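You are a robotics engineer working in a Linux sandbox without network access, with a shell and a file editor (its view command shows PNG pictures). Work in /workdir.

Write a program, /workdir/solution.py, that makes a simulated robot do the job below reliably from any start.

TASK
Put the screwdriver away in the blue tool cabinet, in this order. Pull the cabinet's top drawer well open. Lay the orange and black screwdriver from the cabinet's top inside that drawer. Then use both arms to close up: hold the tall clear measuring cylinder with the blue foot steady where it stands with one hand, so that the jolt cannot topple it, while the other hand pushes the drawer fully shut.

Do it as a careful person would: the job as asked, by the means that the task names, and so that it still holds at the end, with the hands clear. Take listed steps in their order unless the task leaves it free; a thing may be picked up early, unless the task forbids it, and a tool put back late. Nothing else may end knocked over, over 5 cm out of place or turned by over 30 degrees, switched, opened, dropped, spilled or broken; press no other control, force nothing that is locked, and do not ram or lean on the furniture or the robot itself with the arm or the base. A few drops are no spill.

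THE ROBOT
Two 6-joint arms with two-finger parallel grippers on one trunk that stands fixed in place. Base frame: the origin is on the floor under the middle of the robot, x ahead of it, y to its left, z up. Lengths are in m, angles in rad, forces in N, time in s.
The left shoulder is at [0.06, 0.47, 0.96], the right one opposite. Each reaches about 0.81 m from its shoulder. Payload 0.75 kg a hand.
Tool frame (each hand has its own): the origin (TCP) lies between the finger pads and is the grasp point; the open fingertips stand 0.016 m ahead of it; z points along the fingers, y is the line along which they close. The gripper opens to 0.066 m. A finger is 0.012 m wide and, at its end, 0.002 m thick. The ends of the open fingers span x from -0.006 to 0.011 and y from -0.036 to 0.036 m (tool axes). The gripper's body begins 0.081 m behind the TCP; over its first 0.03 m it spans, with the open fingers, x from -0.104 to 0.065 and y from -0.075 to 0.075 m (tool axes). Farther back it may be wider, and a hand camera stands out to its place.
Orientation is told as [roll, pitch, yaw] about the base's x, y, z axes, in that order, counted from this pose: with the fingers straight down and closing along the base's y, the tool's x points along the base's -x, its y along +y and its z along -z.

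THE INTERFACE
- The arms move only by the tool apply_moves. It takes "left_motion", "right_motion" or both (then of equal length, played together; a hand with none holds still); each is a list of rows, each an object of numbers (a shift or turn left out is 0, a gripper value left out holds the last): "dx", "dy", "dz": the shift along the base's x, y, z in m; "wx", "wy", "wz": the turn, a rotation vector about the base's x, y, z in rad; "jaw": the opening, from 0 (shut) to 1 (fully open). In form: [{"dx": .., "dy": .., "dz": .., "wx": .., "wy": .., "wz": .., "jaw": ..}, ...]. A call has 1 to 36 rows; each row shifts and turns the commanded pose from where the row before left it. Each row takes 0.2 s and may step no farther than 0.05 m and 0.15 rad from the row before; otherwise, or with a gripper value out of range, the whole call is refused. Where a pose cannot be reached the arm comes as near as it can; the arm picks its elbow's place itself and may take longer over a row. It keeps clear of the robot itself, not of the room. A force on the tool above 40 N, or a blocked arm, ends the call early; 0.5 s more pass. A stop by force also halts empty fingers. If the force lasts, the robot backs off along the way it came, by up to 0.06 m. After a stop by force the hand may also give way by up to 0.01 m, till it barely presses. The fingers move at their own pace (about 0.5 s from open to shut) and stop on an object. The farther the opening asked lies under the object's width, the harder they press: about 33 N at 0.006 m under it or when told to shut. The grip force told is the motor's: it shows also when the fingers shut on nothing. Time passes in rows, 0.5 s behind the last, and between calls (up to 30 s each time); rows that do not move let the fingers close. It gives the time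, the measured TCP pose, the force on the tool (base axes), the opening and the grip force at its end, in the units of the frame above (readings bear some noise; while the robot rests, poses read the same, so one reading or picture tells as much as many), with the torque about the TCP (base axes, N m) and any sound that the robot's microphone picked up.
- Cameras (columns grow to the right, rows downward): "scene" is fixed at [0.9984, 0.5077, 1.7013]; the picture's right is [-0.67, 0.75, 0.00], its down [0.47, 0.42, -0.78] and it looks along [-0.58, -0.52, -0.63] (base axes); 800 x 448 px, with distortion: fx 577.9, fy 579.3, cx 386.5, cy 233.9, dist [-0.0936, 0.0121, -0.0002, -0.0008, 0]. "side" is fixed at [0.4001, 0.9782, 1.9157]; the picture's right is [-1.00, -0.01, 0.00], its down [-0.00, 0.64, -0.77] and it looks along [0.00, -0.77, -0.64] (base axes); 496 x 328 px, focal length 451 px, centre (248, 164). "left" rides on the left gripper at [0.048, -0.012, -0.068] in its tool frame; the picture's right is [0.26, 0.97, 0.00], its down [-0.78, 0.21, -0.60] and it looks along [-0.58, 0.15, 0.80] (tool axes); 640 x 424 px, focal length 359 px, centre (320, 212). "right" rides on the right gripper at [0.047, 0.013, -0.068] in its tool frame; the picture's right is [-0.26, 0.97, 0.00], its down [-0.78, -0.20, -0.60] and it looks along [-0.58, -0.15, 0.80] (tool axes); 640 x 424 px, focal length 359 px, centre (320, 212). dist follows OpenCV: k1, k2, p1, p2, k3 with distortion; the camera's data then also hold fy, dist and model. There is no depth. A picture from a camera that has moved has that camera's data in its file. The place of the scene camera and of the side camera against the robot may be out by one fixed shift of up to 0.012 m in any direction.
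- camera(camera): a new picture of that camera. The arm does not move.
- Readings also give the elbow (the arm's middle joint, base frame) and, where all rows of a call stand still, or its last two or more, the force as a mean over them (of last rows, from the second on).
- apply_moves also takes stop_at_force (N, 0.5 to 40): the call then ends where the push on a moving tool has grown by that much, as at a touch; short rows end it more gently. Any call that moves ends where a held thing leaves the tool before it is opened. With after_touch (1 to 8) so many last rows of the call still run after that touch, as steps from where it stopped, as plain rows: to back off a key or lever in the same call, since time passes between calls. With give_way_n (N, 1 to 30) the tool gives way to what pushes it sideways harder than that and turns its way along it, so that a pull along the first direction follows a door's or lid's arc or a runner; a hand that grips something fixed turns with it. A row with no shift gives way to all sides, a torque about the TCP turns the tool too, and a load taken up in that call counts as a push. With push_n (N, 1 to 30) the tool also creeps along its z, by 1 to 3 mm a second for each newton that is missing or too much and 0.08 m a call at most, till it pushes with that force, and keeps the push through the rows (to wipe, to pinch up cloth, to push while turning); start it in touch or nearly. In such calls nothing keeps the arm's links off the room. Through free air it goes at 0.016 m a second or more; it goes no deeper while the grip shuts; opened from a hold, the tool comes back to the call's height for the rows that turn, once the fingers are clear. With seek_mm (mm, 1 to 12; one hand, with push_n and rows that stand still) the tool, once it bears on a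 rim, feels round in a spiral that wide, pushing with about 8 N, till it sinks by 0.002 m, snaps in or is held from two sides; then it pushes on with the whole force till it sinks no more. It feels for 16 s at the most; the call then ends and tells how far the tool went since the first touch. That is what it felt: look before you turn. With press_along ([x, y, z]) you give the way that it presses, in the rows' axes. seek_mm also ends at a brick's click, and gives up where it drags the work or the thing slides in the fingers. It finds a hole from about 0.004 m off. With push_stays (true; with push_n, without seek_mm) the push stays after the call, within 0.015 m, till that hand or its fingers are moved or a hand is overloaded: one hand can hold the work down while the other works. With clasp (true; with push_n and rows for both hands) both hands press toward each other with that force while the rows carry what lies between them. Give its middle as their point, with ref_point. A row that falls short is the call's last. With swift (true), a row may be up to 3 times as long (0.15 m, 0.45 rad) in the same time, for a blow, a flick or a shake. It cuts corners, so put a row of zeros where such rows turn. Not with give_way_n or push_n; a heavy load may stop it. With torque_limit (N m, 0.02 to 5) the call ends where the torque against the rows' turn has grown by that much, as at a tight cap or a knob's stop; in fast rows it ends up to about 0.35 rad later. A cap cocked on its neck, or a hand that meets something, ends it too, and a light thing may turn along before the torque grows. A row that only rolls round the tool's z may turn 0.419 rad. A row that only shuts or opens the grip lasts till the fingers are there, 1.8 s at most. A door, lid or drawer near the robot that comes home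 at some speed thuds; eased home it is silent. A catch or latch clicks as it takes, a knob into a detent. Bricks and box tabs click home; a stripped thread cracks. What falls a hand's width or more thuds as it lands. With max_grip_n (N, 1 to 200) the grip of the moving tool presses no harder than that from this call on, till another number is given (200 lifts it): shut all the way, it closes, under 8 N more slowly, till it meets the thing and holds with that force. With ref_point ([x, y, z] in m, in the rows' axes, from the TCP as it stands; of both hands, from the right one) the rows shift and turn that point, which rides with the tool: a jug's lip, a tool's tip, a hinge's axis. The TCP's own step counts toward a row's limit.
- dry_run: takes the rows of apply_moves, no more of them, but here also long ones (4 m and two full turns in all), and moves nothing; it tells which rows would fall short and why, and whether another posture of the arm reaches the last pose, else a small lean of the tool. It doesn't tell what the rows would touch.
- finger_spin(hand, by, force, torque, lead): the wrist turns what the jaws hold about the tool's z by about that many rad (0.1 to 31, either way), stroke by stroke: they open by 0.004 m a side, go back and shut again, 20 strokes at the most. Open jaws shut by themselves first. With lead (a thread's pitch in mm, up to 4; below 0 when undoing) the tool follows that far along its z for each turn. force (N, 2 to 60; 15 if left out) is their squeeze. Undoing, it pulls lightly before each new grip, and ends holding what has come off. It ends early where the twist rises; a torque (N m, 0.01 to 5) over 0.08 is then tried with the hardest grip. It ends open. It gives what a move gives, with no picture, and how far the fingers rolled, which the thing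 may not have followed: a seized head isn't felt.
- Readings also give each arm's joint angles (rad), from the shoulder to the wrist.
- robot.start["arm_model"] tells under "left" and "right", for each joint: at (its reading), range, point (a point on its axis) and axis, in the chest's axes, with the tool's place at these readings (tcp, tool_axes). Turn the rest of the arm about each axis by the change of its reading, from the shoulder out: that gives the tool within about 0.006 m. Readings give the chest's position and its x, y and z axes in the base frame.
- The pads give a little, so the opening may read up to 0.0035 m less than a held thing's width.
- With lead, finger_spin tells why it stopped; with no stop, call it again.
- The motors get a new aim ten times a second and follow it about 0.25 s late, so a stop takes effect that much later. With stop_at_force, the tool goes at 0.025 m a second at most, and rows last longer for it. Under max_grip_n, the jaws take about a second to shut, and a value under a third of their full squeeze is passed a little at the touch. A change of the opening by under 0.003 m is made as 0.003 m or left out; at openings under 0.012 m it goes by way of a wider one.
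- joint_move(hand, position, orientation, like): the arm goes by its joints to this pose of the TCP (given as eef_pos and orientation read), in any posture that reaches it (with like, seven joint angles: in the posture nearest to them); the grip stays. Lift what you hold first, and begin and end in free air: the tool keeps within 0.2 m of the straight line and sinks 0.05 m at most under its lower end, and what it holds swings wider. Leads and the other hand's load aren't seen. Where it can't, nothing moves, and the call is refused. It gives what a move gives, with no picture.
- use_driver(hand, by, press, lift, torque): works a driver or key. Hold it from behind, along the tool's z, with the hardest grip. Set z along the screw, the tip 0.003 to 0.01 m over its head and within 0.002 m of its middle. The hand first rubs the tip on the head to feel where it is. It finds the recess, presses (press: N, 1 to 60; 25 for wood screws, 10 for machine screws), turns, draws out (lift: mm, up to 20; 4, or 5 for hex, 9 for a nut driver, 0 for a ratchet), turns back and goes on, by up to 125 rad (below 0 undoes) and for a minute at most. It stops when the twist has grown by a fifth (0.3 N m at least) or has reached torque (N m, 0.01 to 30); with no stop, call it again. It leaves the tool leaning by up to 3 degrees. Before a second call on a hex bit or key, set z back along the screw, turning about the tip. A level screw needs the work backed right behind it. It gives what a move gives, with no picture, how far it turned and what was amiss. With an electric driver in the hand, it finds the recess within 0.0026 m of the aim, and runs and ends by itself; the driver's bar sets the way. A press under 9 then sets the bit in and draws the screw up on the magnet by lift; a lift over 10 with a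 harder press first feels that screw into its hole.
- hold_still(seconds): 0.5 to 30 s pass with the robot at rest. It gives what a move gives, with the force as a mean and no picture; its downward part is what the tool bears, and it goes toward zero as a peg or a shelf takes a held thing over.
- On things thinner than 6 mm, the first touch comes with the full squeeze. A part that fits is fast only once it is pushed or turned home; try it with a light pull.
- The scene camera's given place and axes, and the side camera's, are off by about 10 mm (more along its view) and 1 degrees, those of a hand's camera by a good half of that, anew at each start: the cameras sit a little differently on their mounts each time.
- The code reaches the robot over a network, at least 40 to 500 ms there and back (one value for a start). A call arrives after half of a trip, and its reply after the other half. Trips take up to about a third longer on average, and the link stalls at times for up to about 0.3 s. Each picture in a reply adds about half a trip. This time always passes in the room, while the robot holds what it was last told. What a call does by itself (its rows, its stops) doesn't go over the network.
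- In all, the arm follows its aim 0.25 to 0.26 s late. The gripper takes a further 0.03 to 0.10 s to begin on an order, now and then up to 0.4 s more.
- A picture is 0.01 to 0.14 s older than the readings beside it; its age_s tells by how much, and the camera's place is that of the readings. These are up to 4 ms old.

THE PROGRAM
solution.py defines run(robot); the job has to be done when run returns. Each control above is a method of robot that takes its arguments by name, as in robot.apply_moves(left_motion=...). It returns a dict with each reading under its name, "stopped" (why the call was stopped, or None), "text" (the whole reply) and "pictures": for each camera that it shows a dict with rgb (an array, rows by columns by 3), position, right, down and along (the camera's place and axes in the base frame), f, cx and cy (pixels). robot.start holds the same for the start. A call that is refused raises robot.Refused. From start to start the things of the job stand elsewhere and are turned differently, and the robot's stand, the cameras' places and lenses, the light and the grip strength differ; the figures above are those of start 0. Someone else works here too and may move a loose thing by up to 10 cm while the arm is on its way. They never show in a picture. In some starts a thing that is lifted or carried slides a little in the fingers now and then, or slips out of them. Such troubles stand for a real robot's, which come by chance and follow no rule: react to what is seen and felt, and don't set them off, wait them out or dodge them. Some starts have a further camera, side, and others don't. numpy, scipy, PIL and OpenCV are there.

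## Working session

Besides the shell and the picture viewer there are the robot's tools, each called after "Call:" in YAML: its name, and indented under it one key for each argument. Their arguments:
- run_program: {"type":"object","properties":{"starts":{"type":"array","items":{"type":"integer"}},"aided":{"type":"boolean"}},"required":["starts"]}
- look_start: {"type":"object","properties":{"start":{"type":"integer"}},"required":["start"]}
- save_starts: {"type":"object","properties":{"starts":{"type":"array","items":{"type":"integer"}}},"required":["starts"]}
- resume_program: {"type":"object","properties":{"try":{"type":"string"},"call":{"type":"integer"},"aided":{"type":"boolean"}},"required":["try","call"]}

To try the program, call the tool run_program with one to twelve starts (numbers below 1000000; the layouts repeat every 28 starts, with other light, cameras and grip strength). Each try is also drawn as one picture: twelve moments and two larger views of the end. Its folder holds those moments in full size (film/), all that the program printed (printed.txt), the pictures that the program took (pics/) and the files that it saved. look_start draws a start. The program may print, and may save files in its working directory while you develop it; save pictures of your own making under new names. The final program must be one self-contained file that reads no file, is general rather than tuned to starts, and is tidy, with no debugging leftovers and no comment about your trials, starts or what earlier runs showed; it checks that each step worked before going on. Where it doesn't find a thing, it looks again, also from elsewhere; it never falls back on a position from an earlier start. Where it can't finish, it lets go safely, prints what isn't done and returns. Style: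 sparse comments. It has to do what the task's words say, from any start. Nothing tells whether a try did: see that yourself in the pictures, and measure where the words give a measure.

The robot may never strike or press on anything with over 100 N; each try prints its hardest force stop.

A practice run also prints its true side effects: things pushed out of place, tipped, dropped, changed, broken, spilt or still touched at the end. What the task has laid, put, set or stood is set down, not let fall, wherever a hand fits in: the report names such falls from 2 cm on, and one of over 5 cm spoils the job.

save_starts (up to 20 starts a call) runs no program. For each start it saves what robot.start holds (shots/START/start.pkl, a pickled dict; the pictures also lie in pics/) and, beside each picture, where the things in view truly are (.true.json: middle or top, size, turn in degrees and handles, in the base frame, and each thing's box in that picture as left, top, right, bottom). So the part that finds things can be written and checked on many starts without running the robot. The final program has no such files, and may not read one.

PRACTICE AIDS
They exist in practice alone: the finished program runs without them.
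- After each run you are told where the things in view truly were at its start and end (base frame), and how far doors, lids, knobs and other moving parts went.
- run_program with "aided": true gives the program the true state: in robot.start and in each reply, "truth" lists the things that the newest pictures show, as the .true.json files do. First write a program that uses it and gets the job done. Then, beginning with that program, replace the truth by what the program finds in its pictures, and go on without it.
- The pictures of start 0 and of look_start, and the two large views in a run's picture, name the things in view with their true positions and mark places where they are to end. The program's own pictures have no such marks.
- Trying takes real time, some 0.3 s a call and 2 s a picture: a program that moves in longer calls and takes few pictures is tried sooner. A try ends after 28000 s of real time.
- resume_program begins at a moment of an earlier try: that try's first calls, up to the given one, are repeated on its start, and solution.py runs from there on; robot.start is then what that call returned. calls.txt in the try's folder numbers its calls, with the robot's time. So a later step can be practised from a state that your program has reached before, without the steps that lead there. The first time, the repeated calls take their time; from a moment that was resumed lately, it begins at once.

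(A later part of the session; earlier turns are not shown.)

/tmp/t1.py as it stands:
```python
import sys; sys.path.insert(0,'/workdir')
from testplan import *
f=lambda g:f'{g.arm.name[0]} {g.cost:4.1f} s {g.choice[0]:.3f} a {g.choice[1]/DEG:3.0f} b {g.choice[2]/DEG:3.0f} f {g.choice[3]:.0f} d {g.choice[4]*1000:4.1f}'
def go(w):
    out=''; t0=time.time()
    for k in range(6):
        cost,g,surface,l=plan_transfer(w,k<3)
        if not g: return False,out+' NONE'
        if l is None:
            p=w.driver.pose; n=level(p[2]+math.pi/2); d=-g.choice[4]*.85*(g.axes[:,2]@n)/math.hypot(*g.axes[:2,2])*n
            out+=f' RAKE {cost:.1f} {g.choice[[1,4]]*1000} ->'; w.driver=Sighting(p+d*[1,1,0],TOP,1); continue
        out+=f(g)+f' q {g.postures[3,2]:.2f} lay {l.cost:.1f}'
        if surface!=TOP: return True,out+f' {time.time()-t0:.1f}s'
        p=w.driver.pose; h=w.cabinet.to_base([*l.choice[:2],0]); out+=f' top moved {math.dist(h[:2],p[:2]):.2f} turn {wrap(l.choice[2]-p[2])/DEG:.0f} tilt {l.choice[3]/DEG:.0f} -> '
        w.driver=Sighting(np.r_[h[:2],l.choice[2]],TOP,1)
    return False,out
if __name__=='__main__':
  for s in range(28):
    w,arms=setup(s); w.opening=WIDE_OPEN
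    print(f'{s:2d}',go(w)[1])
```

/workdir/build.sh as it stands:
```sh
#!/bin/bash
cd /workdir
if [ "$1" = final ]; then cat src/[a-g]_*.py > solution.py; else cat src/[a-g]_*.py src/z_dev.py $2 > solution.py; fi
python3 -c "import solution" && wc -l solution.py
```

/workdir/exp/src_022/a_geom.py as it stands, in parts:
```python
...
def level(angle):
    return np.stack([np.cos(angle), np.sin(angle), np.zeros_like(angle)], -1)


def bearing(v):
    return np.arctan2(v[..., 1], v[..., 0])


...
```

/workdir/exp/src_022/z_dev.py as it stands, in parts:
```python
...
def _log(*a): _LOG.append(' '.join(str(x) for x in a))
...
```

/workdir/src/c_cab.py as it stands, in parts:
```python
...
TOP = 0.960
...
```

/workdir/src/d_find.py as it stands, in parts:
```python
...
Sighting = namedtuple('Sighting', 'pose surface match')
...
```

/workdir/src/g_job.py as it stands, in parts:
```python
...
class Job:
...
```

```bash
cd /workdir && cat > /tmp/odd.py <<'EOF'

_K = [0, 0]
_lc = locate_cabinet
def locate_cabinet(views):
    _K[1] += 1
    if _K[1] <= 1 + _K[0] % 2:
        _log('BLIND', _K[1]); return None
    return _lc(views)
_hc = Job.hold_cylinder
def _h(self, arm):
    c = self.world.cylinder; d = 0.08 * level(_K[0] * 1.7 + bearing(c.pose - arm.shoulder) + 1.57)
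    _log('FAKE', d); self.world.cylinder = Sighting(c.pose + d, TOP, c.match)
    return _hc(self, arm)
Job.hold_cylinder = _h
_run2 = run
def run(robot):
    _K[0] = int(abs(robot.start['right_eef_pos'][1]) * 1e4) % 4
    _run2(robot)
EOF
./build.sh dev /tmp/odd.py
```

```text
1608 solution.py
```

Call:
run_program:
  starts: [253,256,257,260]

```text
start 253: the program ran to its end; ended at 175 s after 127 calls; force stops 0; side effects: none; picture: runs/023_start253/film.png
truly, at the start (base frame, m): top tool cabinet drawer middle [0.708, -0.142, 0.872], slid to 0.0 (shut 0.0, open 0.375); cross screwdriver middle [0.499, -0.204, 0.975], turned 49.0 degrees; 250 ml measuring cylinder middle [0.622, -0.392, 1.09], turned 3.0 degrees
truly, at the end (base frame, m): top tool cabinet drawer middle [0.708, -0.142, 0.872], slid to -0.0 (shut 0.0, open 0.375); 250 ml measuring cylinder middle [0.62, -0.392, 1.09], turned 4.0 degrees
truly, parts that move: top tool cabinet drawer slides from 0 (shut) to 375 (open) mm: 0 at the start, 0 to 308.3 on the way, -0 at the end; second tool cabinet drawer slides from 0 (shut) to 375 (open) mm: 0 at the start, 0 to 0 on the way, 0 at the end; third tool cabinet drawer slides from 0 (shut) to 375 (open) mm: 0 at the start, 0 to 0 on the way, 0 at the end; fourth tool cabinet drawer slides from 0 (shut) to 375 (open) mm: 0 at the start, 0 to 0 on the way, 0 at the end
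Done: the screwdriver lies in the shut top drawer, and the cylinder stands.

start 256: the program ran to its end; ended at 179 s after 138 calls; force stops 0; side effects: none; picture: runs/023_start256/film.png
truly, at the start (base frame, m): top tool cabinet drawer middle [0.708, -0.072, 0.872], slid to 0.0 (shut 0.0, open 0.375); cross screwdriver middle [0.607, -0.108, 0.975], turned -124.0 degrees; 250 ml measuring cylinder middle [0.745, -0.251, 1.09], turned -62.0 degrees
truly, at the end (base frame, m): top tool cabinet drawer middle [0.708, -0.072, 0.872], slid to -0.0 (shut 0.0, open 0.375); cross screwdriver middle [0.621, -0.218, 0.867], turned -92.0 degrees; 250 ml measuring cylinder middle [0.744, -0.249, 1.09], turned -61.0 degrees
truly, parts that move: top tool cabinet drawer slides from 0 (shut) to 375 (open) mm: 0 at the start, 0 to 306.4 on the way, -0 at the end; second tool cabinet drawer slides from 0 (shut) to 375 (open) mm: 0 at the start, 0 to 0 on the way, 0 at the end; third tool cabinet drawer slides from 0 (shut) to 375 (open) mm: 0 at the start, 0 to 0 on the way, 0 at the end; fourth tool cabinet drawer slides from 0 (shut) to 375 (open) mm: 0 at the start, 0 to 0 on the way, 0 at the end
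Done: the screwdriver lies in the shut top drawer, and the cylinder stands.

start 257: the program ran to its end; ended at 166 s after 135 calls; force stops 0; side effects: none; picture: runs/023_start257/film.png
truly, at the start (base frame, m): top tool cabinet drawer middle [0.708, -0.142, 0.872], slid to 0.0 (shut 0.0, open 0.375); cross screwdriver middle [0.57, -0.191, 0.975], turned -123.0 degrees; 250 ml measuring cylinder middle [0.647, -0.312, 1.09], turned -68.0 degrees
truly, at the end (base frame, m): top tool cabinet drawer middle [0.708, -0.142, 0.872], slid to -0.0 (shut 0.0, open 0.375); cross screwdriver middle [0.606, -0.285, 0.867], turned -89.0 degrees; 250 ml measuring cylinder middle [0.646, -0.312, 1.09], turned -67.0 degrees
truly, parts that move: top tool cabinet drawer slides from 0 (shut) to 375 (open) mm: 0 at the start, 0 to 308.5 on the way, -0 at the end; second tool cabinet drawer slides from 0 (shut) to 375 (open) mm: 0 at the start, 0 to 0 on the way, 0 at the end; third tool cabinet drawer slides from 0 (shut) to 375 (open) mm: 0 at the start, 0 to 0 on the way, 0 at the end; fourth tool cabinet drawer slides from 0 (shut) to 375 (open) mm: 0 at the start, 0 to 0 on the way, 0 at the end
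Done: the screwdriver lies in the shut top drawer, and the cylinder stands.

start 260: the program ran to its end; ended at 199 s after 121 calls; force stops 1, the hardest at 40 N; side effects: none; picture: runs/023_start260/film.png
truly, at the start (base frame, m): top tool cabinet drawer middle [0.637, -0.001, 0.872], slid to 0.0 (shut 0.0, open 0.375); cross screwdriver middle [0.517, -0.052, 0.975], turned -131.0 degrees; 250 ml measuring cylinder middle [0.592, -0.273, 1.09], turned 55.0 degrees
truly, at the end (base frame, m): top tool cabinet drawer middle [0.637, -0.001, 0.872], slid to -0.0 (shut 0.0, open 0.375); cross screwdriver middle [0.528, -0.156, 0.867], turned -78.0 degrees; 250 ml measuring cylinder middle [0.594, -0.273, 1.09], turned 55.0 degrees
truly, parts that move: top tool cabinet drawer slides from 0 (shut) to 375 (open) mm: 0 at the start, 0 to 308.4 on the way, -0 at the end; second tool cabinet drawer slides from 0 (shut) to 375 (open) mm: 0 at the start, 0 to 0 on the way, 0 at the end; third tool cabinet drawer slides from 0 (shut) to 375 (open) mm: 0 at the start, 0 to 0 on the way, 0 at the end; fourth tool cabinet drawer slides from 0 (shut) to 375 (open) mm: 0 at the start, 0 to 0 on the way, 0 at the end
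Done: the screwdriver lies in the shut top drawer, and the cylinder stands.
```

```bash
cd /workdir && for d in runs/023*; do echo $d; grep -E "BLIND|FAKE|(<<|>>) (hold_cyl|release)|^cabinet" $d/log.txt | cut -c1-70 | tr '\n' ';'; echo; done; grep find_driver runs/023_start253/log.txt; python3 /tmp/t33.py 23 | head -4
```

```text
runs/023_start253
BLIND 1;BLIND 2;FAKE [0.07  0.039 0.   ];>> hold_cylinder;>> release_cylinder;<< release_cylinder None;<< hold_cylinder None;>> release_cylinder;<< release_cylinder None;cabinet [ 0.587 -0.038] 134.81 shut {'scene': np.float64(0.00200000000;
runs/023_start256
BLIND 1;FAKE [ 0.043 -0.068  0.   ];>> hold_cylinder;>> release_cylinder;<< release_cylinder None;<< hold_cylinder None;>> release_cylinder;<< release_cylinder None;cabinet [0.591 0.042] 134.84 shut {'scene': np.float64(-0.009999999999;
runs/023_start257
BLIND 1;FAKE [-0.021  0.077  0.   ];>> hold_cylinder;>> release_cylinder;<< release_cylinder None;<< hold_cylinder None;>> release_cylinder;<< release_cylinder None;cabinet [ 0.59  -0.024] 134.80 shut {'scene': np.float64(0.00100000000;
runs/023_start260
BLIND 1;FAKE [ 0.046 -0.066  0.   ];>> hold_cylinder;>> release_cylinder;<< release_cylinder None;<< hold_cylinder None;>> release_cylinder;<< release_cylinder None;cabinet [0.52  0.111] 135.04 shut {'scene': np.float64(0.0020000000000;
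    find_driver [ 0.453 -0.258] yaw 49.6 z 0.96 m 1.09
    find_driver [ 0.459 -0.254] yaw 49.1 z 0.96 m 2.16
    find_driver [ 0.461 -0.253] yaw 49.6 z 0.96 m 1.90
    find_driver [ 0.406 -0.113] yaw 73.1 z 0.852 m 1.12
39 (56, 'apply', 'pick_driver', 'right', 16) runs/023_start257 5
60 (48, 'apply', 'approach_driver', 'right', 16) runs/023_start253 1
71 (67, 'apply', 'pick_driver', 'right', 16) runs/023_start256 4
101 (42, 'joint', 'approach_driver', 'right', 16) runs/023_start260 8
```

View /workdir/runs/023_start253/film.png

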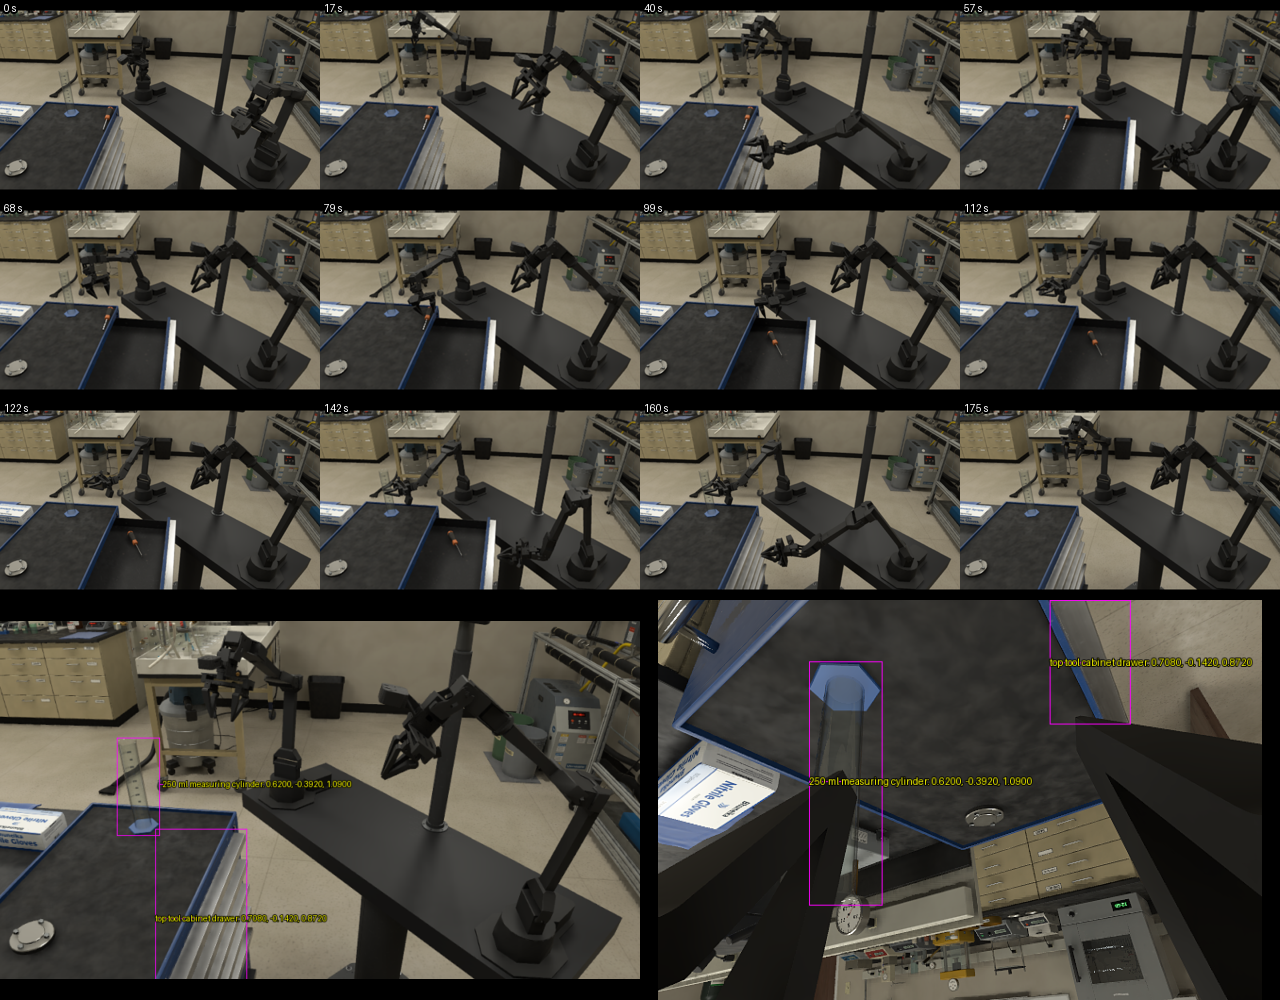

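```bash
cd /workdir && ./build.sh final && md5sum solution.py && grep -n -E "open\(|pickle|_log|truth|print\(" solution.py
```

```text
1513 solution.py
da6b5daba332006979ab568e49a87c86  solution.py
1415:        print('The screwdriver slipped into the drawer and could not be laid down anew.')
1510:            print(f'Stopped: {trouble}. Not done: ' + '; '.join(name for _, name in steps[number:]) + '.')
1513:    print('Done: the screwdriver lies in the shut top drawer, and the cylinder stands.')
```

Call:
run_program:
  starts: [1008,1009,1010,1011,1012,1013,1014,1015,1016,1017,1018,1019]

```text
start 1008: the program ran to its end; ended at 160 s after 113 calls; force stops 1, the hardest at 40 N; side effects: none; picture: runs/024_start1008/film.png
truly, at the start (base frame, m): top tool cabinet drawer middle [0.779, -0.072, 0.872], slid to 0.0 (shut 0.0, open 0.375); cross screwdriver middle [0.624, -0.101, 0.975], turned 45.0 degrees; 250 ml measuring cylinder middle [0.682, -0.185, 1.09], turned 0.0 degrees
truly, at the end (base frame, m): top tool cabinet drawer middle [0.779, -0.072, 0.872], slid to -0.0 (shut 0.0, open 0.375); cross screwdriver middle [0.753, -0.219, 0.867], turned 33.0 degrees; 250 ml measuring cylinder middle [0.682, -0.184, 1.09], turned 0.0 degrees
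truly, parts that move: top tool cabinet drawer slides from 0 (shut) to 375 (open) mm: 0 at the start, 0 to 306.8 on the way, -0 at the end; second tool cabinet drawer slides from 0 (shut) to 375 (open) mm: 0 at the start, 0 to 0 on the way, 0 at the end; third tool cabinet drawer slides from 0 (shut) to 375 (open) mm: 0 at the start, 0 to 0 on the way, 0 at the end; fourth tool cabinet drawer slides from 0 (shut) to 375 (open) mm: 0 at the start, 0 to 0 on the way, 0 at the end
Done: the screwdriver lies in the shut top drawer, and the cylinder stands.

start 1009: the program ran to its end; ended at 191 s after 127 calls; force stops 0; side effects: none; picture: runs/024_start1009/film.png
truly, at the start (base frame, m): top tool cabinet drawer middle [0.708, -0.142, 0.872], slid to 0.0 (shut 0.0, open 0.375); cross screwdriver middle [0.499, -0.204, 0.975], turned 49.0 degrees; 250 ml measuring cylinder middle [0.622, -0.392, 1.09], turned 3.0 degrees
truly, at the end (base frame, m): top tool cabinet drawer middle [0.708, -0.142, 0.872], slid to -0.0 (shut 0.0, open 0.375); cross screwdriver middle [0.663, -0.278, 0.867], turned 63.0 degrees; 250 ml measuring cylinder middle [0.621, -0.392, 1.09], turned 3.0 degrees
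truly, parts that move: top tool cabinet drawer slides from 0 (shut) to 375 (open) mm: 0 at the start, 0 to 307.9 on the way, -0 at the end; second tool cabinet drawer slides from 0 (shut) to 375 (open) mm: 0 at the start, 0 to 0 on the way, 0 at the end; third tool cabinet drawer slides from 0 (shut) to 375 (open) mm: 0 at the start, 0 to 0 on the way, 0 at the end; fourth tool cabinet drawer slides from 0 (shut) to 375 (open) mm: 0 at the start, 0 to 0 on the way, 0 at the end
Done: the screwdriver lies in the shut top drawer, and the cylinder stands.

start 1010: the program ran to its end; ended at 178 s after 148 calls; force stops 0; side effects: none; picture: runs/024_start1010/film.png
truly, at the start (base frame, m): top tool cabinet drawer middle [0.637, -0.001, 0.872], slid to 0.0 (shut 0.0, open 0.375); cross screwdriver middle [0.624, -0.068, 0.975], turned 139.0 degrees; 250 ml measuring cylinder middle [0.544, -0.318, 1.09], turned -119.0 degrees
truly, at the end (base frame, m): top tool cabinet drawer middle [0.637, -0.001, 0.872], slid to -0.0 (shut 0.0, open 0.375); cross screwdriver middle [0.536, -0.145, 0.867], turned 169.0 degrees; 250 ml measuring cylinder middle [0.545, -0.32, 1.09], turned -119.0 degrees
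truly, parts that move: top tool cabinet drawer slides from 0 (shut) to 375 (open) mm: 0 at the start, 0 to 308.3 on the way, -0 at the end; second tool cabinet drawer slides from 0 (shut) to 375 (open) mm: 0 at the start, 0 to 0 on the way, 0 at the end; third tool cabinet drawer slides from 0 (shut) to 375 (open) mm: 0 at the start, 0 to 0 on the way, 0 at the end; fourth tool cabinet drawer slides from 0 (shut) to 375 (open) mm: 0 at the start, 0 to 0 on the way, 0 at the end
Done: the screwdriver lies in the shut top drawer, and the cylinder stands.

start 1011: the program ran to its end; ended at 176 s after 113 calls; force stops 0; side effects: none; picture: runs/024_start1011/film.png
truly, at the start (base frame, m): top tool cabinet drawer middle [0.708, -0.142, 0.872], slid to 0.0 (shut 0.0, open 0.375); cross screwdriver middle [0.667, -0.03, 0.975], turned 45.0 degrees; 250 ml measuring cylinder middle [0.735, -0.336, 1.09], turned -23.0 degrees
truly, at the end (base frame, m): top tool cabinet drawer middle [0.708, -0.142, 0.872], slid to -0.0 (shut 0.0, open 0.375); cross screwdriver middle [0.697, -0.164, 0.867], turned 79.0 degrees; 250 ml measuring cylinder middle [0.734, -0.336, 1.09], turned -23.0 degrees
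truly, parts that move: top tool cabinet drawer slides from 0 (shut) to 375 (open) mm: 0 at the start, 0 to 306.2 on the way, -0 at the end; second tool cabinet drawer slides from 0 (shut) to 375 (open) mm: 0 at the start, 0 to 0 on the way, 0 at the end; third tool cabinet drawer slides from 0 (shut) to 375 (open) mm: 0 at the start, 0 to 0 on the way, 0 at the end; fourth tool cabinet drawer slides from 0 (shut) to 375 (open) mm: 0 at the start, 0 to 0 on the way, 0 at the end
Done: the screwdriver lies in the shut top drawer, and the cylinder stands.

start 1012: the program ran to its end; ended at 156 s after 111 calls; force stops 0; side effects: none; picture: runs/024_start1012/film.png
truly, at the start (base frame, m): top tool cabinet drawer middle [0.708, -0.072, 0.872], slid to 0.0 (shut 0.0, open 0.375); cross screwdriver middle [0.607, -0.108, 0.975], turned -124.0 degrees; 250 ml measuring cylinder middle [0.745, -0.251, 1.09], turned -62.0 degrees
truly, at the end (base frame, m): top tool cabinet drawer middle [0.708, -0.072, 0.872], slid to -0.0 (shut 0.0, open 0.375); cross screwdriver middle [0.614, -0.217, 0.867], turned -88.0 degrees; 250 ml measuring cylinder middle [0.745, -0.252, 1.09], turned -62.0 degrees
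truly, parts that move: top tool cabinet drawer slides from 0 (shut) to 375 (open) mm: 0 at the start, 0 to 305.4 on the way, -0 at the end; second tool cabinet drawer slides from 0 (shut) to 375 (open) mm: 0 at the start, 0 to 0 on the way, 0 at the end; third tool cabinet drawer slides from 0 (shut) to 375 (open) mm: 0 at the start, 0 to 0 on the way, 0 at the end; fourth tool cabinet drawer slides from 0 (shut) to 375 (open) mm: 0 at the start, 0 to 0 on the way, 0 at the end
Done: the screwdriver lies in the shut top drawer, and the cylinder stands.

start 1013: the program ran to its end; ended at 162 s after 124 calls; force stops 0; side effects: none; picture: runs/024_start1013/film.png
truly, at the start (base frame, m): top tool cabinet drawer middle [0.708, -0.142, 0.872], slid to 0.0 (shut 0.0, open 0.375); cross screwdriver middle [0.57, -0.191, 0.975], turned -123.0 degrees; 250 ml measuring cylinder middle [0.647, -0.312, 1.09], turned -68.0 degrees
truly, at the end (base frame, m): top tool cabinet drawer middle [0.708, -0.142, 0.872], slid to -0.0 (shut 0.0, open 0.375); cross screwdriver middle [0.644, -0.273, 0.867], turned -102.0 degrees; 250 ml measuring cylinder middle [0.646, -0.313, 1.09], turned -68.0 degrees
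truly, parts that move: top tool cabinet drawer slides from 0 (shut) to 375 (open) mm: 0 at the start, 0 to 308.7 on the way, -0 at the end; second tool cabinet drawer slides from 0 (shut) to 375 (open) mm: 0 at the start, 0 to 0 on the way, 0 at the end; third tool cabinet drawer slides from 0 (shut) to 375 (open) mm: 0 at the start, 0 to 0 on the way, 0 at the end; fourth tool cabinet drawer slides from 0 (shut) to 375 (open) mm: 0 at the start, 0 to 0 on the way, 0 at the end
Done: the screwdriver lies in the shut top drawer, and the cylinder stands.

start 1014: the program ran to its end; ended at 184 s after 131 calls; force stops 0; side effects: none; picture: runs/024_start1014/film.png
truly, at the start (base frame, m): top tool cabinet drawer middle [0.708, -0.142, 0.872], slid to 0.0 (shut 0.0, open 0.375); cross screwdriver middle [0.642, -0.18, 0.975], turned -179.0 degrees; 250 ml measuring cylinder middle [0.621, -0.409, 1.09], turned 24.0 degrees
truly, at the end (base frame, m): top tool cabinet drawer middle [0.708, -0.142, 0.872], slid to -0.0 (shut 0.0, open 0.375); cross screwdriver middle [0.663, -0.281, 0.867], turned -157.0 degrees; 250 ml measuring cylinder middle [0.62, -0.41, 1.09], turned 24.0 degrees
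truly, parts that move: top tool cabinet drawer slides from 0 (shut) to 375 (open) mm: 0 at the start, 0 to 307 on the way, -0 at the end; second tool cabinet drawer slides from 0 (shut) to 375 (open) mm: 0 at the start, 0 to 0 on the way, 0 at the end; third tool cabinet drawer slides from 0 (shut) to 375 (open) mm: 0 at the start, 0 to 0 on the way, 0 at the end; fourth tool cabinet drawer slides from 0 (shut) to 375 (open) mm: 0 at the start, 0 to 0 on the way, 0 at the end
Done: the screwdriver lies in the shut top drawer, and the cylinder stands.

start 1015: the program ran to its end; ended at 167 s after 128 calls; force stops 0; side effects: none; picture: runs/024_start1015/film.png
truly, at the start (base frame, m): top tool cabinet drawer middle [0.708, -0.001, 0.872], slid to 0.0 (shut 0.0, open 0.375); cross screwdriver middle [0.624, -0.028, 0.975], turned 51.0 degrees; 250 ml measuring cylinder middle [0.598, -0.221, 1.09], turned 25.0 degrees
truly, at the end (base frame, m): top tool cabinet drawer middle [0.708, -0.001, 0.872], slid to -0.0 (shut 0.0, open 0.375); cross screwdriver middle [0.649, -0.125, 0.867], turned 70.0 degrees; 250 ml measuring cylinder middle [0.597, -0.222, 1.09], turned 25.0 degrees
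truly, parts that move: top tool cabinet drawer slides from 0 (shut) to 375 (open) mm: 0 at the start, 0 to 308.6 on the way, -0 at the end; second tool cabinet drawer slides from 0 (shut) to 375 (open) mm: 0 at the start, 0 to 0 on the way, 0 at the end; third tool cabinet drawer slides from 0 (shut) to 375 (open) mm: 0 at the start, 0 to 0 on the way, 0 at the end; fourth tool cabinet drawer slides from 0 (shut) to 375 (open) mm: 0 at the start, 0 to 0 on the way, 0 at the end
Done: the screwdriver lies in the shut top drawer, and the cylinder stands.

start 1016: the program ran to its end; ended at 171 s after 106 calls; force stops 0; side effects: none; picture: runs/024_start1016/film.png
truly, at the start (base frame, m): top tool cabinet drawer middle [0.637, -0.001, 0.872], slid to 0.0 (shut 0.0, open 0.375); cross screwdriver middle [0.517, -0.052, 0.975], turned -131.0 degrees; 250 ml measuring cylinder middle [0.593, -0.273, 1.09], turned 55.0 degrees
truly, at the end (base frame, m): top tool cabinet drawer middle [0.637, -0.001, 0.872], slid to -0.0 (shut 0.0, open 0.375); cross screwdriver middle [0.535, -0.162, 0.867], turned -79.0 degrees; 250 ml measuring cylinder middle [0.591, -0.272, 1.09], turned 55.0 degrees
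truly, parts that move: top tool cabinet drawer slides from 0 (shut) to 375 (open) mm: 0 at the start, 0 to 308.8 on the way, -0 at the end; second tool cabinet drawer slides from 0 (shut) to 375 (open) mm: 0 at the start, 0 to 0 on the way, 0 at the end; third tool cabinet drawer slides from 0 (shut) to 375 (open) mm: 0 at the start, 0 to 0 on the way, 0 at the end; fourth tool cabinet drawer slides from 0 (shut) to 375 (open) mm: 0 at the start, 0 to 0 on the way, 0 at the end
Done: the screwdriver lies in the shut top drawer, and the cylinder stands.

start 1017: the program ran to its end; ended at 160 s after 123 calls; force stops 0; side effects: none; picture: runs/024_start1017/film.png
truly, at the start (base frame, m): top tool cabinet drawer middle [0.708, -0.001, 0.872], slid to 0.0 (shut 0.0, open 0.375); cross screwdriver middle [0.612, 0.03, 0.975], turned -140.0 degrees; 250 ml measuring cylinder middle [0.59, -0.146, 1.09], turned 133.0 degrees
truly, at the end (base frame, m): top tool cabinet drawer middle [0.708, -0.001, 0.872], slid to -0.0 (shut 0.0, open 0.375); cross screwdriver middle [0.681, -0.033, 0.867], turned -142.0 degrees; 250 ml measuring cylinder middle [0.59, -0.147, 1.09], turned 133.0 degrees
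truly, parts that move: top tool cabinet drawer slides from 0 (shut) to 375 (open) mm: 0 at the start, 0 to 307.9 on the way, -0 at the end; second tool cabinet drawer slides from 0 (shut) to 375 (open) mm: 0 at the start, 0 to 0 on the way, 0 at the end; third tool cabinet drawer slides from 0 (shut) to 375 (open) mm: 0 at the start, 0 to 0 on the way, 0 at the end; fourth tool cabinet drawer slides from 0 (shut) to 375 (open) mm: 0 at the start, 0 to 0 on the way, 0 at the end
Done: the screwdriver lies in the shut top drawer, and the cylinder stands.

start 1018: the program ran to its end; ended at 166 s after 120 calls; force stops 0; side effects: none; picture: runs/024_start1018/film.png
truly, at the start (base frame, m): top tool cabinet drawer middle [0.708, -0.142, 0.872], slid to 0.0 (shut 0.0, open 0.375); cross screwdriver middle [0.699, -0.146, 0.975], turned 89.0 degrees; 250 ml measuring cylinder middle [0.545, -0.339, 1.09], turned 4.0 degrees
truly, at the end (base frame, m): top tool cabinet drawer middle [0.708, -0.142, 0.872], slid to -0.0 (shut 0.0, open 0.375); cross screwdriver middle [0.647, -0.247, 0.867], turned 75.0 degrees; 250 ml measuring cylinder middle [0.544, -0.337, 1.09], turned 4.0 degrees
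truly, parts that move: top tool cabinet drawer slides from 0 (shut) to 375 (open) mm: 0 at the start, 0 to 306.7 on the way, -0 at the end; second tool cabinet drawer slides from 0 (shut) to 375 (open) mm: 0 at the start, 0 to 0 on the way, 0 at the end; third tool cabinet drawer slides from 0 (shut) to 375 (open) mm: 0 at the start, 0 to 0 on the way, 0 at the end; fourth tool cabinet drawer slides from 0 (shut) to 375 (open) mm: 0 at the start, 0 to 0 on the way, 0 at the end
Done: the screwdriver lies in the shut top drawer, and the cylinder stands.

start 1019: the program ran to its end; ended at 242 s after 143 calls; force stops 0; side effects: none; picture: runs/024_start1019/film.png
truly, at the start (base frame, m): top tool cabinet drawer middle [0.708, -0.142, 0.872], slid to 0.0 (shut 0.0, open 0.375); cross screwdriver middle [0.643, -0.22, 0.975], turned -107.0 degrees; 250 ml measuring cylinder middle [0.675, -0.407, 1.09], turned 16.0 degrees
truly, at the end (base frame, m): top tool cabinet drawer middle [0.708, -0.142, 0.872], slid to -0.0 (shut 0.0, open 0.375); cross screwdriver middle [0.637, -0.249, 0.868], turned -101.0 degrees; 250 ml measuring cylinder middle [0.675, -0.409, 1.09], turned 17.0 degrees
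truly, parts that move: top tool cabinet drawer slides from 0 (shut) to 375 (open) mm: 0 at the start, 0 to 308 on the way, -0 at the end; second tool cabinet drawer slides from 0 (shut) to 375 (open) mm: 0 at the start, 0 to 0 on the way, 0 at the end; third tool cabinet drawer slides from 0 (shut) to 375 (open) mm: 0 at the start, 0 to 0 on the way, 0 at the end; fourth tool cabinet drawer slides from 0 (shut) to 375 (open) mm: 0 at the start, 0 to 0 on the way, 0 at the end
Done: the screwdriver lies in the shut top drawer, and the cylinder stands.
```

```bash
cd /workdir && md5sum solution.py runs/024_start1019/solution.py && ls runs/024_start1019 && wc -l runs/024_start1019/calls.txt && sed -n '60,150p' runs/024_start1019/calls.txt | grep -v camera | cut -c1-200 | head -50
```

```text
da6b5daba332006979ab568e49a87c86  solution.py
da6b5daba332006979ab568e49a87c86  runs/024_start1019/solution.py
calls.txt
film
film.png
pics
printed.txt
solution.py
143 runs/024_start1019/calls.txt
62 104.0 s apply_moves
66 108.4 s apply_moves
67 109.5 s apply_moves
68 112.0 s apply_moves
69 113.9 s apply_moves
70 115.8 s apply_moves
71 117.6 s apply_moves
72 119.7 s apply_moves
73 121.7 s apply_moves
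74 124.2 s apply_moves
75 127.2 s apply_moves
76 129.5 s apply_moves
77 131.5 s apply_moves
78 133.6 s apply_moves
79 135.4 s apply_moves
80 137.6 s apply_moves
81 139.9 s apply_moves
82 142.1 s apply_moves
86 147.8 s joint_move
91 154.2 s apply_moves
92 156.0 s apply_moves
93 160.4 s joint_move
94 161.6 s apply_moves
98 166.7 s apply_moves
102 170.6 s apply_moves
103 173.6 s apply_moves
104 174.9 s apply_moves
105 178.1 s apply_moves
106 180.9 s joint_move
107 184.1 s joint_move
108 185.5 s joint_move
109 186.9 s apply_moves
110 194.3 s apply_moves
111 195.6 s apply_moves
112 196.8 s apply_moves
113 198.0 s apply_moves
114 199.2 s apply_moves
115 200.4 s apply_moves
116 201.6 s apply_moves
117 202.9 s apply_moves
118 204.2 s apply_moves
119 205.3 s apply_moves
120 206.5 s apply_moves
121 207.7 s apply_moves
122 208.9 s apply_moves
123 210.1 s apply_moves
124 211.3 s apply_moves
125 212.6 s apply_moves
126 213.7 s apply_moves
127 214.9 s apply_moves
```

View /workdir/runs/024_start1019/film.png

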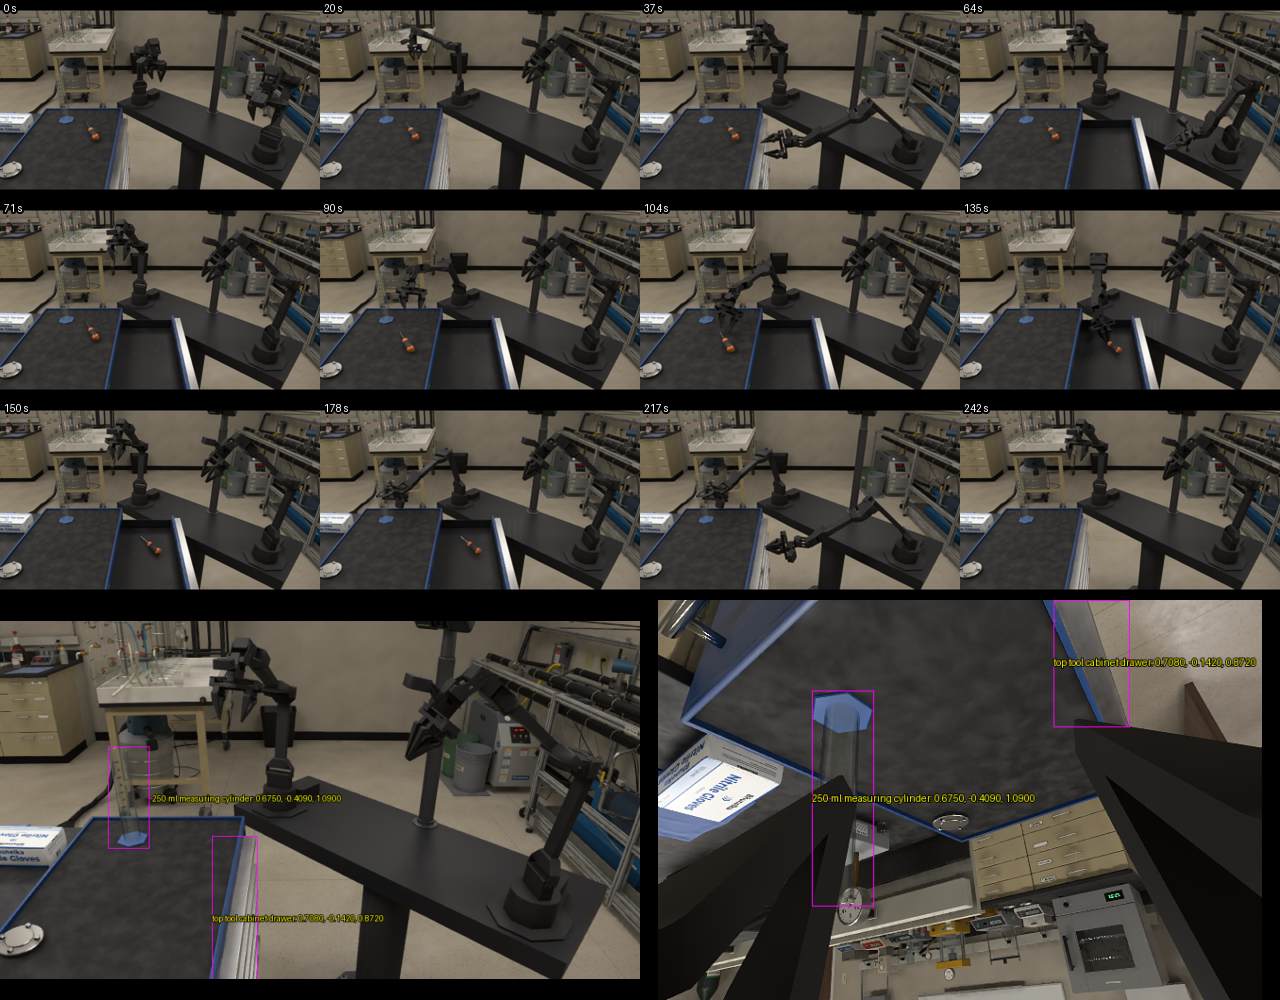

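Call:
run_program:
  starts: [1020,1021,1022,1023,1024,1025,1026,1027]

```text
start 1020: the program ran to its end; ended at 162 s after 131 calls; force stops 0; side effects: none; picture: runs/025_start1020/film.png
truly, at the start (base frame, m): top tool cabinet drawer middle [0.637, -0.001, 0.872], slid to 0.0 (shut 0.0, open 0.375); cross screwdriver middle [0.617, -0.116, 0.975], turned 130.0 degrees; 250 ml measuring cylinder middle [0.537, -0.294, 1.09], turned 49.0 degrees
truly, at the end (base frame, m): top tool cabinet drawer middle [0.637, -0.001, 0.872], slid to -0.0 (shut 0.0, open 0.375); cross screwdriver middle [0.528, -0.152, 0.867], turned 168.0 degrees; 250 ml measuring cylinder middle [0.537, -0.295, 1.09], turned 49.0 degrees
truly, parts that move: top tool cabinet drawer slides from 0 (shut) to 375 (open) mm: 0 at the start, 0 to 310.4 on the way, -0 at the end; second tool cabinet drawer slides from 0 (shut) to 375 (open) mm: 0 at the start, 0 to 0 on the way, 0 at the end; third tool cabinet drawer slides from 0 (shut) to 375 (open) mm: 0 at the start, 0 to 0 on the way, 0 at the end; fourth tool cabinet drawer slides from 0 (shut) to 375 (open) mm: 0 at the start, 0 to 0 on the way, 0 at the end
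Done: the screwdriver lies in the shut top drawer, and the cylinder stands.

start 1021: the program ran to its end; ended at 177 s after 122 calls; force stops 0; side effects: none; picture: runs/025_start1021/film.png
truly, at the start (base frame, m): top tool cabinet drawer middle [0.708, -0.142, 0.872], slid to 0.0 (shut 0.0, open 0.375); cross screwdriver middle [0.605, -0.208, 0.975], turned -65.0 degrees; 250 ml measuring cylinder middle [0.716, -0.362, 1.09], turned -93.0 degrees
truly, at the end (base frame, m): top tool cabinet drawer middle [0.708, -0.142, 0.872], slid to -0.0 (shut 0.0, open 0.375); cross screwdriver middle [0.634, -0.271, 0.867], turned 1.0 degrees; 250 ml measuring cylinder middle [0.715, -0.36, 1.09], turned -94.0 degrees
truly, parts that move: top tool cabinet drawer slides from 0 (shut) to 375 (open) mm: 0 at the start, 0 to 309.1 on the way, -0 at the end; second tool cabinet drawer slides from 0 (shut) to 375 (open) mm: 0 at the start, 0 to 0 on the way, 0 at the end; third tool cabinet drawer slides from 0 (shut) to 375 (open) mm: 0 at the start, 0 to 0 on the way, 0 at the end; fourth tool cabinet drawer slides from 0 (shut) to 375 (open) mm: 0 at the start, 0 to 0 on the way, 0 at the end
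Done: the screwdriver lies in the shut top drawer, and the cylinder stands.

start 1022: the program ran to its end; ended at 177 s after 136 calls; force stops 0; side effects: none; picture: runs/025_start1022/film.png
truly, at the start (base frame, m): top tool cabinet drawer middle [0.708, -0.072, 0.872], slid to 0.0 (shut 0.0, open 0.375); cross screwdriver middle [0.749, -0.207, 0.975], turned 153.0 degrees; 250 ml measuring cylinder middle [0.677, -0.385, 1.09], turned -17.0 degrees
truly, at the end (base frame, m): top tool cabinet drawer middle [0.708, -0.072, 0.872], slid to -0.0 (shut 0.0, open 0.375); cross screwdriver middle [0.617, -0.209, 0.867], turned -180.0 degrees; 250 ml measuring cylinder middle [0.677, -0.383, 1.09], turned -18.0 degrees
truly, parts that move: top tool cabinet drawer slides from 0 (shut) to 375 (open) mm: 0 at the start, 0 to 306.2 on the way, -0 at the end; second tool cabinet drawer slides from 0 (shut) to 375 (open) mm: 0 at the start, 0 to 0 on the way, 0 at the end; third tool cabinet drawer slides from 0 (shut) to 375 (open) mm: 0 at the start, 0 to 0 on the way, 0 at the end; fourth tool cabinet drawer slides from 0 (shut) to 375 (open) mm: 0 at the start, 0 to 0 on the way, 0 at the end
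Done: the screwdriver lies in the shut top drawer, and the cylinder stands.

start 1023: the program ran to its end; ended at 165 s after 120 calls; force stops 0; side effects: none; picture: runs/025_start1023/film.png
truly, at the start (base frame, m): top tool cabinet drawer middle [0.779, -0.001, 0.872], slid to 0.0 (shut 0.0, open 0.375); cross screwdriver middle [0.655, -0.065, 0.975], turned 19.0 degrees; 250 ml measuring cylinder middle [0.659, -0.264, 1.09], turned 28.0 degrees
truly, at the end (base frame, m): top tool cabinet drawer middle [0.779, -0.001, 0.872], slid to -0.0 (shut 0.0, open 0.375); cross screwdriver middle [0.725, -0.169, 0.867], turned 22.0 degrees; 250 ml measuring cylinder middle [0.658, -0.263, 1.09], turned 28.0 degrees
truly, parts that move: top tool cabinet drawer slides from 0 (shut) to 375 (open) mm: 0 at the start, 0 to 304.8 on the way, -0 at the end; second tool cabinet drawer slides from 0 (shut) to 375 (open) mm: 0 at the start, 0 to 0 on the way, 0 at the end; third tool cabinet drawer slides from 0 (shut) to 375 (open) mm: 0 at the start, 0 to 0 on the way, 0 at the end; fourth tool cabinet drawer slides from 0 (shut) to 375 (open) mm: 0 at the start, 0 to 0 on the way, 0 at the end
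Done: the screwdriver lies in the shut top drawer, and the cylinder stands.

start 1024: the program ran to its end; ended at 185 s after 116 calls; force stops 0; side effects: none; picture: runs/025_start1024/film.png
truly, at the start (base frame, m): top tool cabinet drawer middle [0.637, 0.07, 0.872], slid to 0.0 (shut 0.0, open 0.375); cross screwdriver middle [0.61, 0.107, 0.975], turned -91.0 degrees; 250 ml measuring cylinder middle [0.572, -0.218, 1.09], turned -112.0 degrees
truly, at the end (base frame, m): top tool cabinet drawer middle [0.637, 0.07, 0.872], slid to -0.0 (shut 0.0, open 0.375); cross screwdriver middle [0.633, -0.059, 0.867], turned -131.0 degrees; 250 ml measuring cylinder middle [0.572, -0.219, 1.09], turned -111.0 degrees
truly, parts that move: top tool cabinet drawer slides from 0 (shut) to 375 (open) mm: 0 at the start, 0 to 314.2 on the way, -0 at the end; second tool cabinet drawer slides from 0 (shut) to 375 (open) mm: 0 at the start, 0 to 0 on the way, 0 at the end; third tool cabinet drawer slides from 0 (shut) to 375 (open) mm: 0 at the start, 0 to 0 on the way, 0 at the end; fourth tool cabinet drawer slides from 0 (shut) to 375 (open) mm: 0 at the start, 0 to 0 on the way, 0 at the end
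Done: the screwdriver lies in the shut top drawer, and the cylinder stands.

start 1025: the program ran to its end; ended at 163 s after 127 calls; force stops 6, the hardest at 40 N; side effects: none; picture: runs/025_start1025/film.png
truly, at the start (base frame, m): top tool cabinet drawer middle [0.637, -0.001, 0.872], slid to 0.0 (shut 0.0, open 0.375); cross screwdriver middle [0.607, 0.035, 0.975], turned 10.0 degrees; 250 ml measuring cylinder middle [0.701, -0.276, 1.09], turned -53.0 degrees
truly, at the end (base frame, m): top tool cabinet drawer middle [0.637, -0.001, 0.872], slid to -0.0 (shut 0.0, open 0.375); cross screwdriver middle [0.75, -0.008, 0.867], turned 37.0 degrees; 250 ml measuring cylinder middle [0.701, -0.278, 1.09], turned -53.0 degrees
truly, parts that move: top tool cabinet drawer slides from 0 (shut) to 375 (open) mm: 0 at the start, 0 to 308.2 on the way, -0 at the end; second tool cabinet drawer slides from 0 (shut) to 375 (open) mm: 0 at the start, 0 to 0 on the way, 0 at the end; third tool cabinet drawer slides from 0 (shut) to 375 (open) mm: 0 at the start, 0 to 0 on the way, 0 at the end; fourth tool cabinet drawer slides from 0 (shut) to 375 (open) mm: 0 at the start, 0 to 0 on the way, 0 at the end
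Done: the screwdriver lies in the shut top drawer, and the cylinder stands.

start 1026: the program ran to its end; ended at 157 s after 130 calls; force stops 0; side effects: none; picture: runs/025_start1026/film.png
truly, at the start (base frame, m): top tool cabinet drawer middle [0.637, -0.001, 0.872], slid to 0.0 (shut 0.0, open 0.375); cross screwdriver middle [0.524, -0.033, 0.975], turned 67.0 degrees; 250 ml measuring cylinder middle [0.684, -0.231, 1.09], turned -163.0 degrees
truly, at the end (base frame, m): top tool cabinet drawer middle [0.637, -0.001, 0.872], slid to -0.0 (shut 0.0, open 0.375); cross screwdriver middle [0.563, -0.12, 0.867], turned 82.0 degrees; 250 ml measuring cylinder middle [0.683, -0.228, 1.09], turned -163.0 degrees
truly, parts that move: top tool cabinet drawer slides from 0 (shut) to 375 (open) mm: 0 at the start, 0 to 309.7 on the way, -0 at the end; second tool cabinet drawer slides from 0 (shut) to 375 (open) mm: 0 at the start, 0 to 0 on the way, 0 at the end; third tool cabinet drawer slides from 0 (shut) to 375 (open) mm: 0 at the start, 0 to 0 on the way, 0 at the end; fourth tool cabinet drawer slides from 0 (shut) to 375 (open) mm: 0 at the start, 0 to 0 on the way, 0 at the end
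Done: the screwdriver lies in the shut top drawer, and the cylinder stands.

start 1027: the program ran to its end; ended at 163 s after 129 calls; force stops 0; side effects: none; picture: runs/025_start1027/film.png
truly, at the start (base frame, m): top tool cabinet drawer middle [0.708, -0.142, 0.872], slid to 0.0 (shut 0.0, open 0.375); cross screwdriver middle [0.613, -0.129, 0.975], turned 43.0 degrees; 250 ml measuring cylinder middle [0.637, -0.366, 1.09], turned -133.0 degrees
truly, at the end (base frame, m): top tool cabinet drawer middle [0.708, -0.142, 0.872], slid to -0.0 (shut 0.0, open 0.375); cross screwdriver middle [0.679, -0.25, 0.867], turned 61.0 degrees; 250 ml measuring cylinder middle [0.636, -0.367, 1.09], turned -133.0 degrees
truly, parts that move: top tool cabinet drawer slides from 0 (shut) to 375 (open) mm: 0 at the start, 0 to 306.6 on the way, -0 at the end; second tool cabinet drawer slides from 0 (shut) to 375 (open) mm: 0 at the start, 0 to 0 on the way, 0 at the end; third tool cabinet drawer slides from 0 (shut) to 375 (open) mm: 0 at the start, 0 to 0 on the way, 0 at the end; fourth tool cabinet drawer slides from 0 (shut) to 375 (open) mm: 0 at the start, 0 to 0 on the way, 0 at the end
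Done: the screwdriver lies in the shut top drawer, and the cylinder stands.
```

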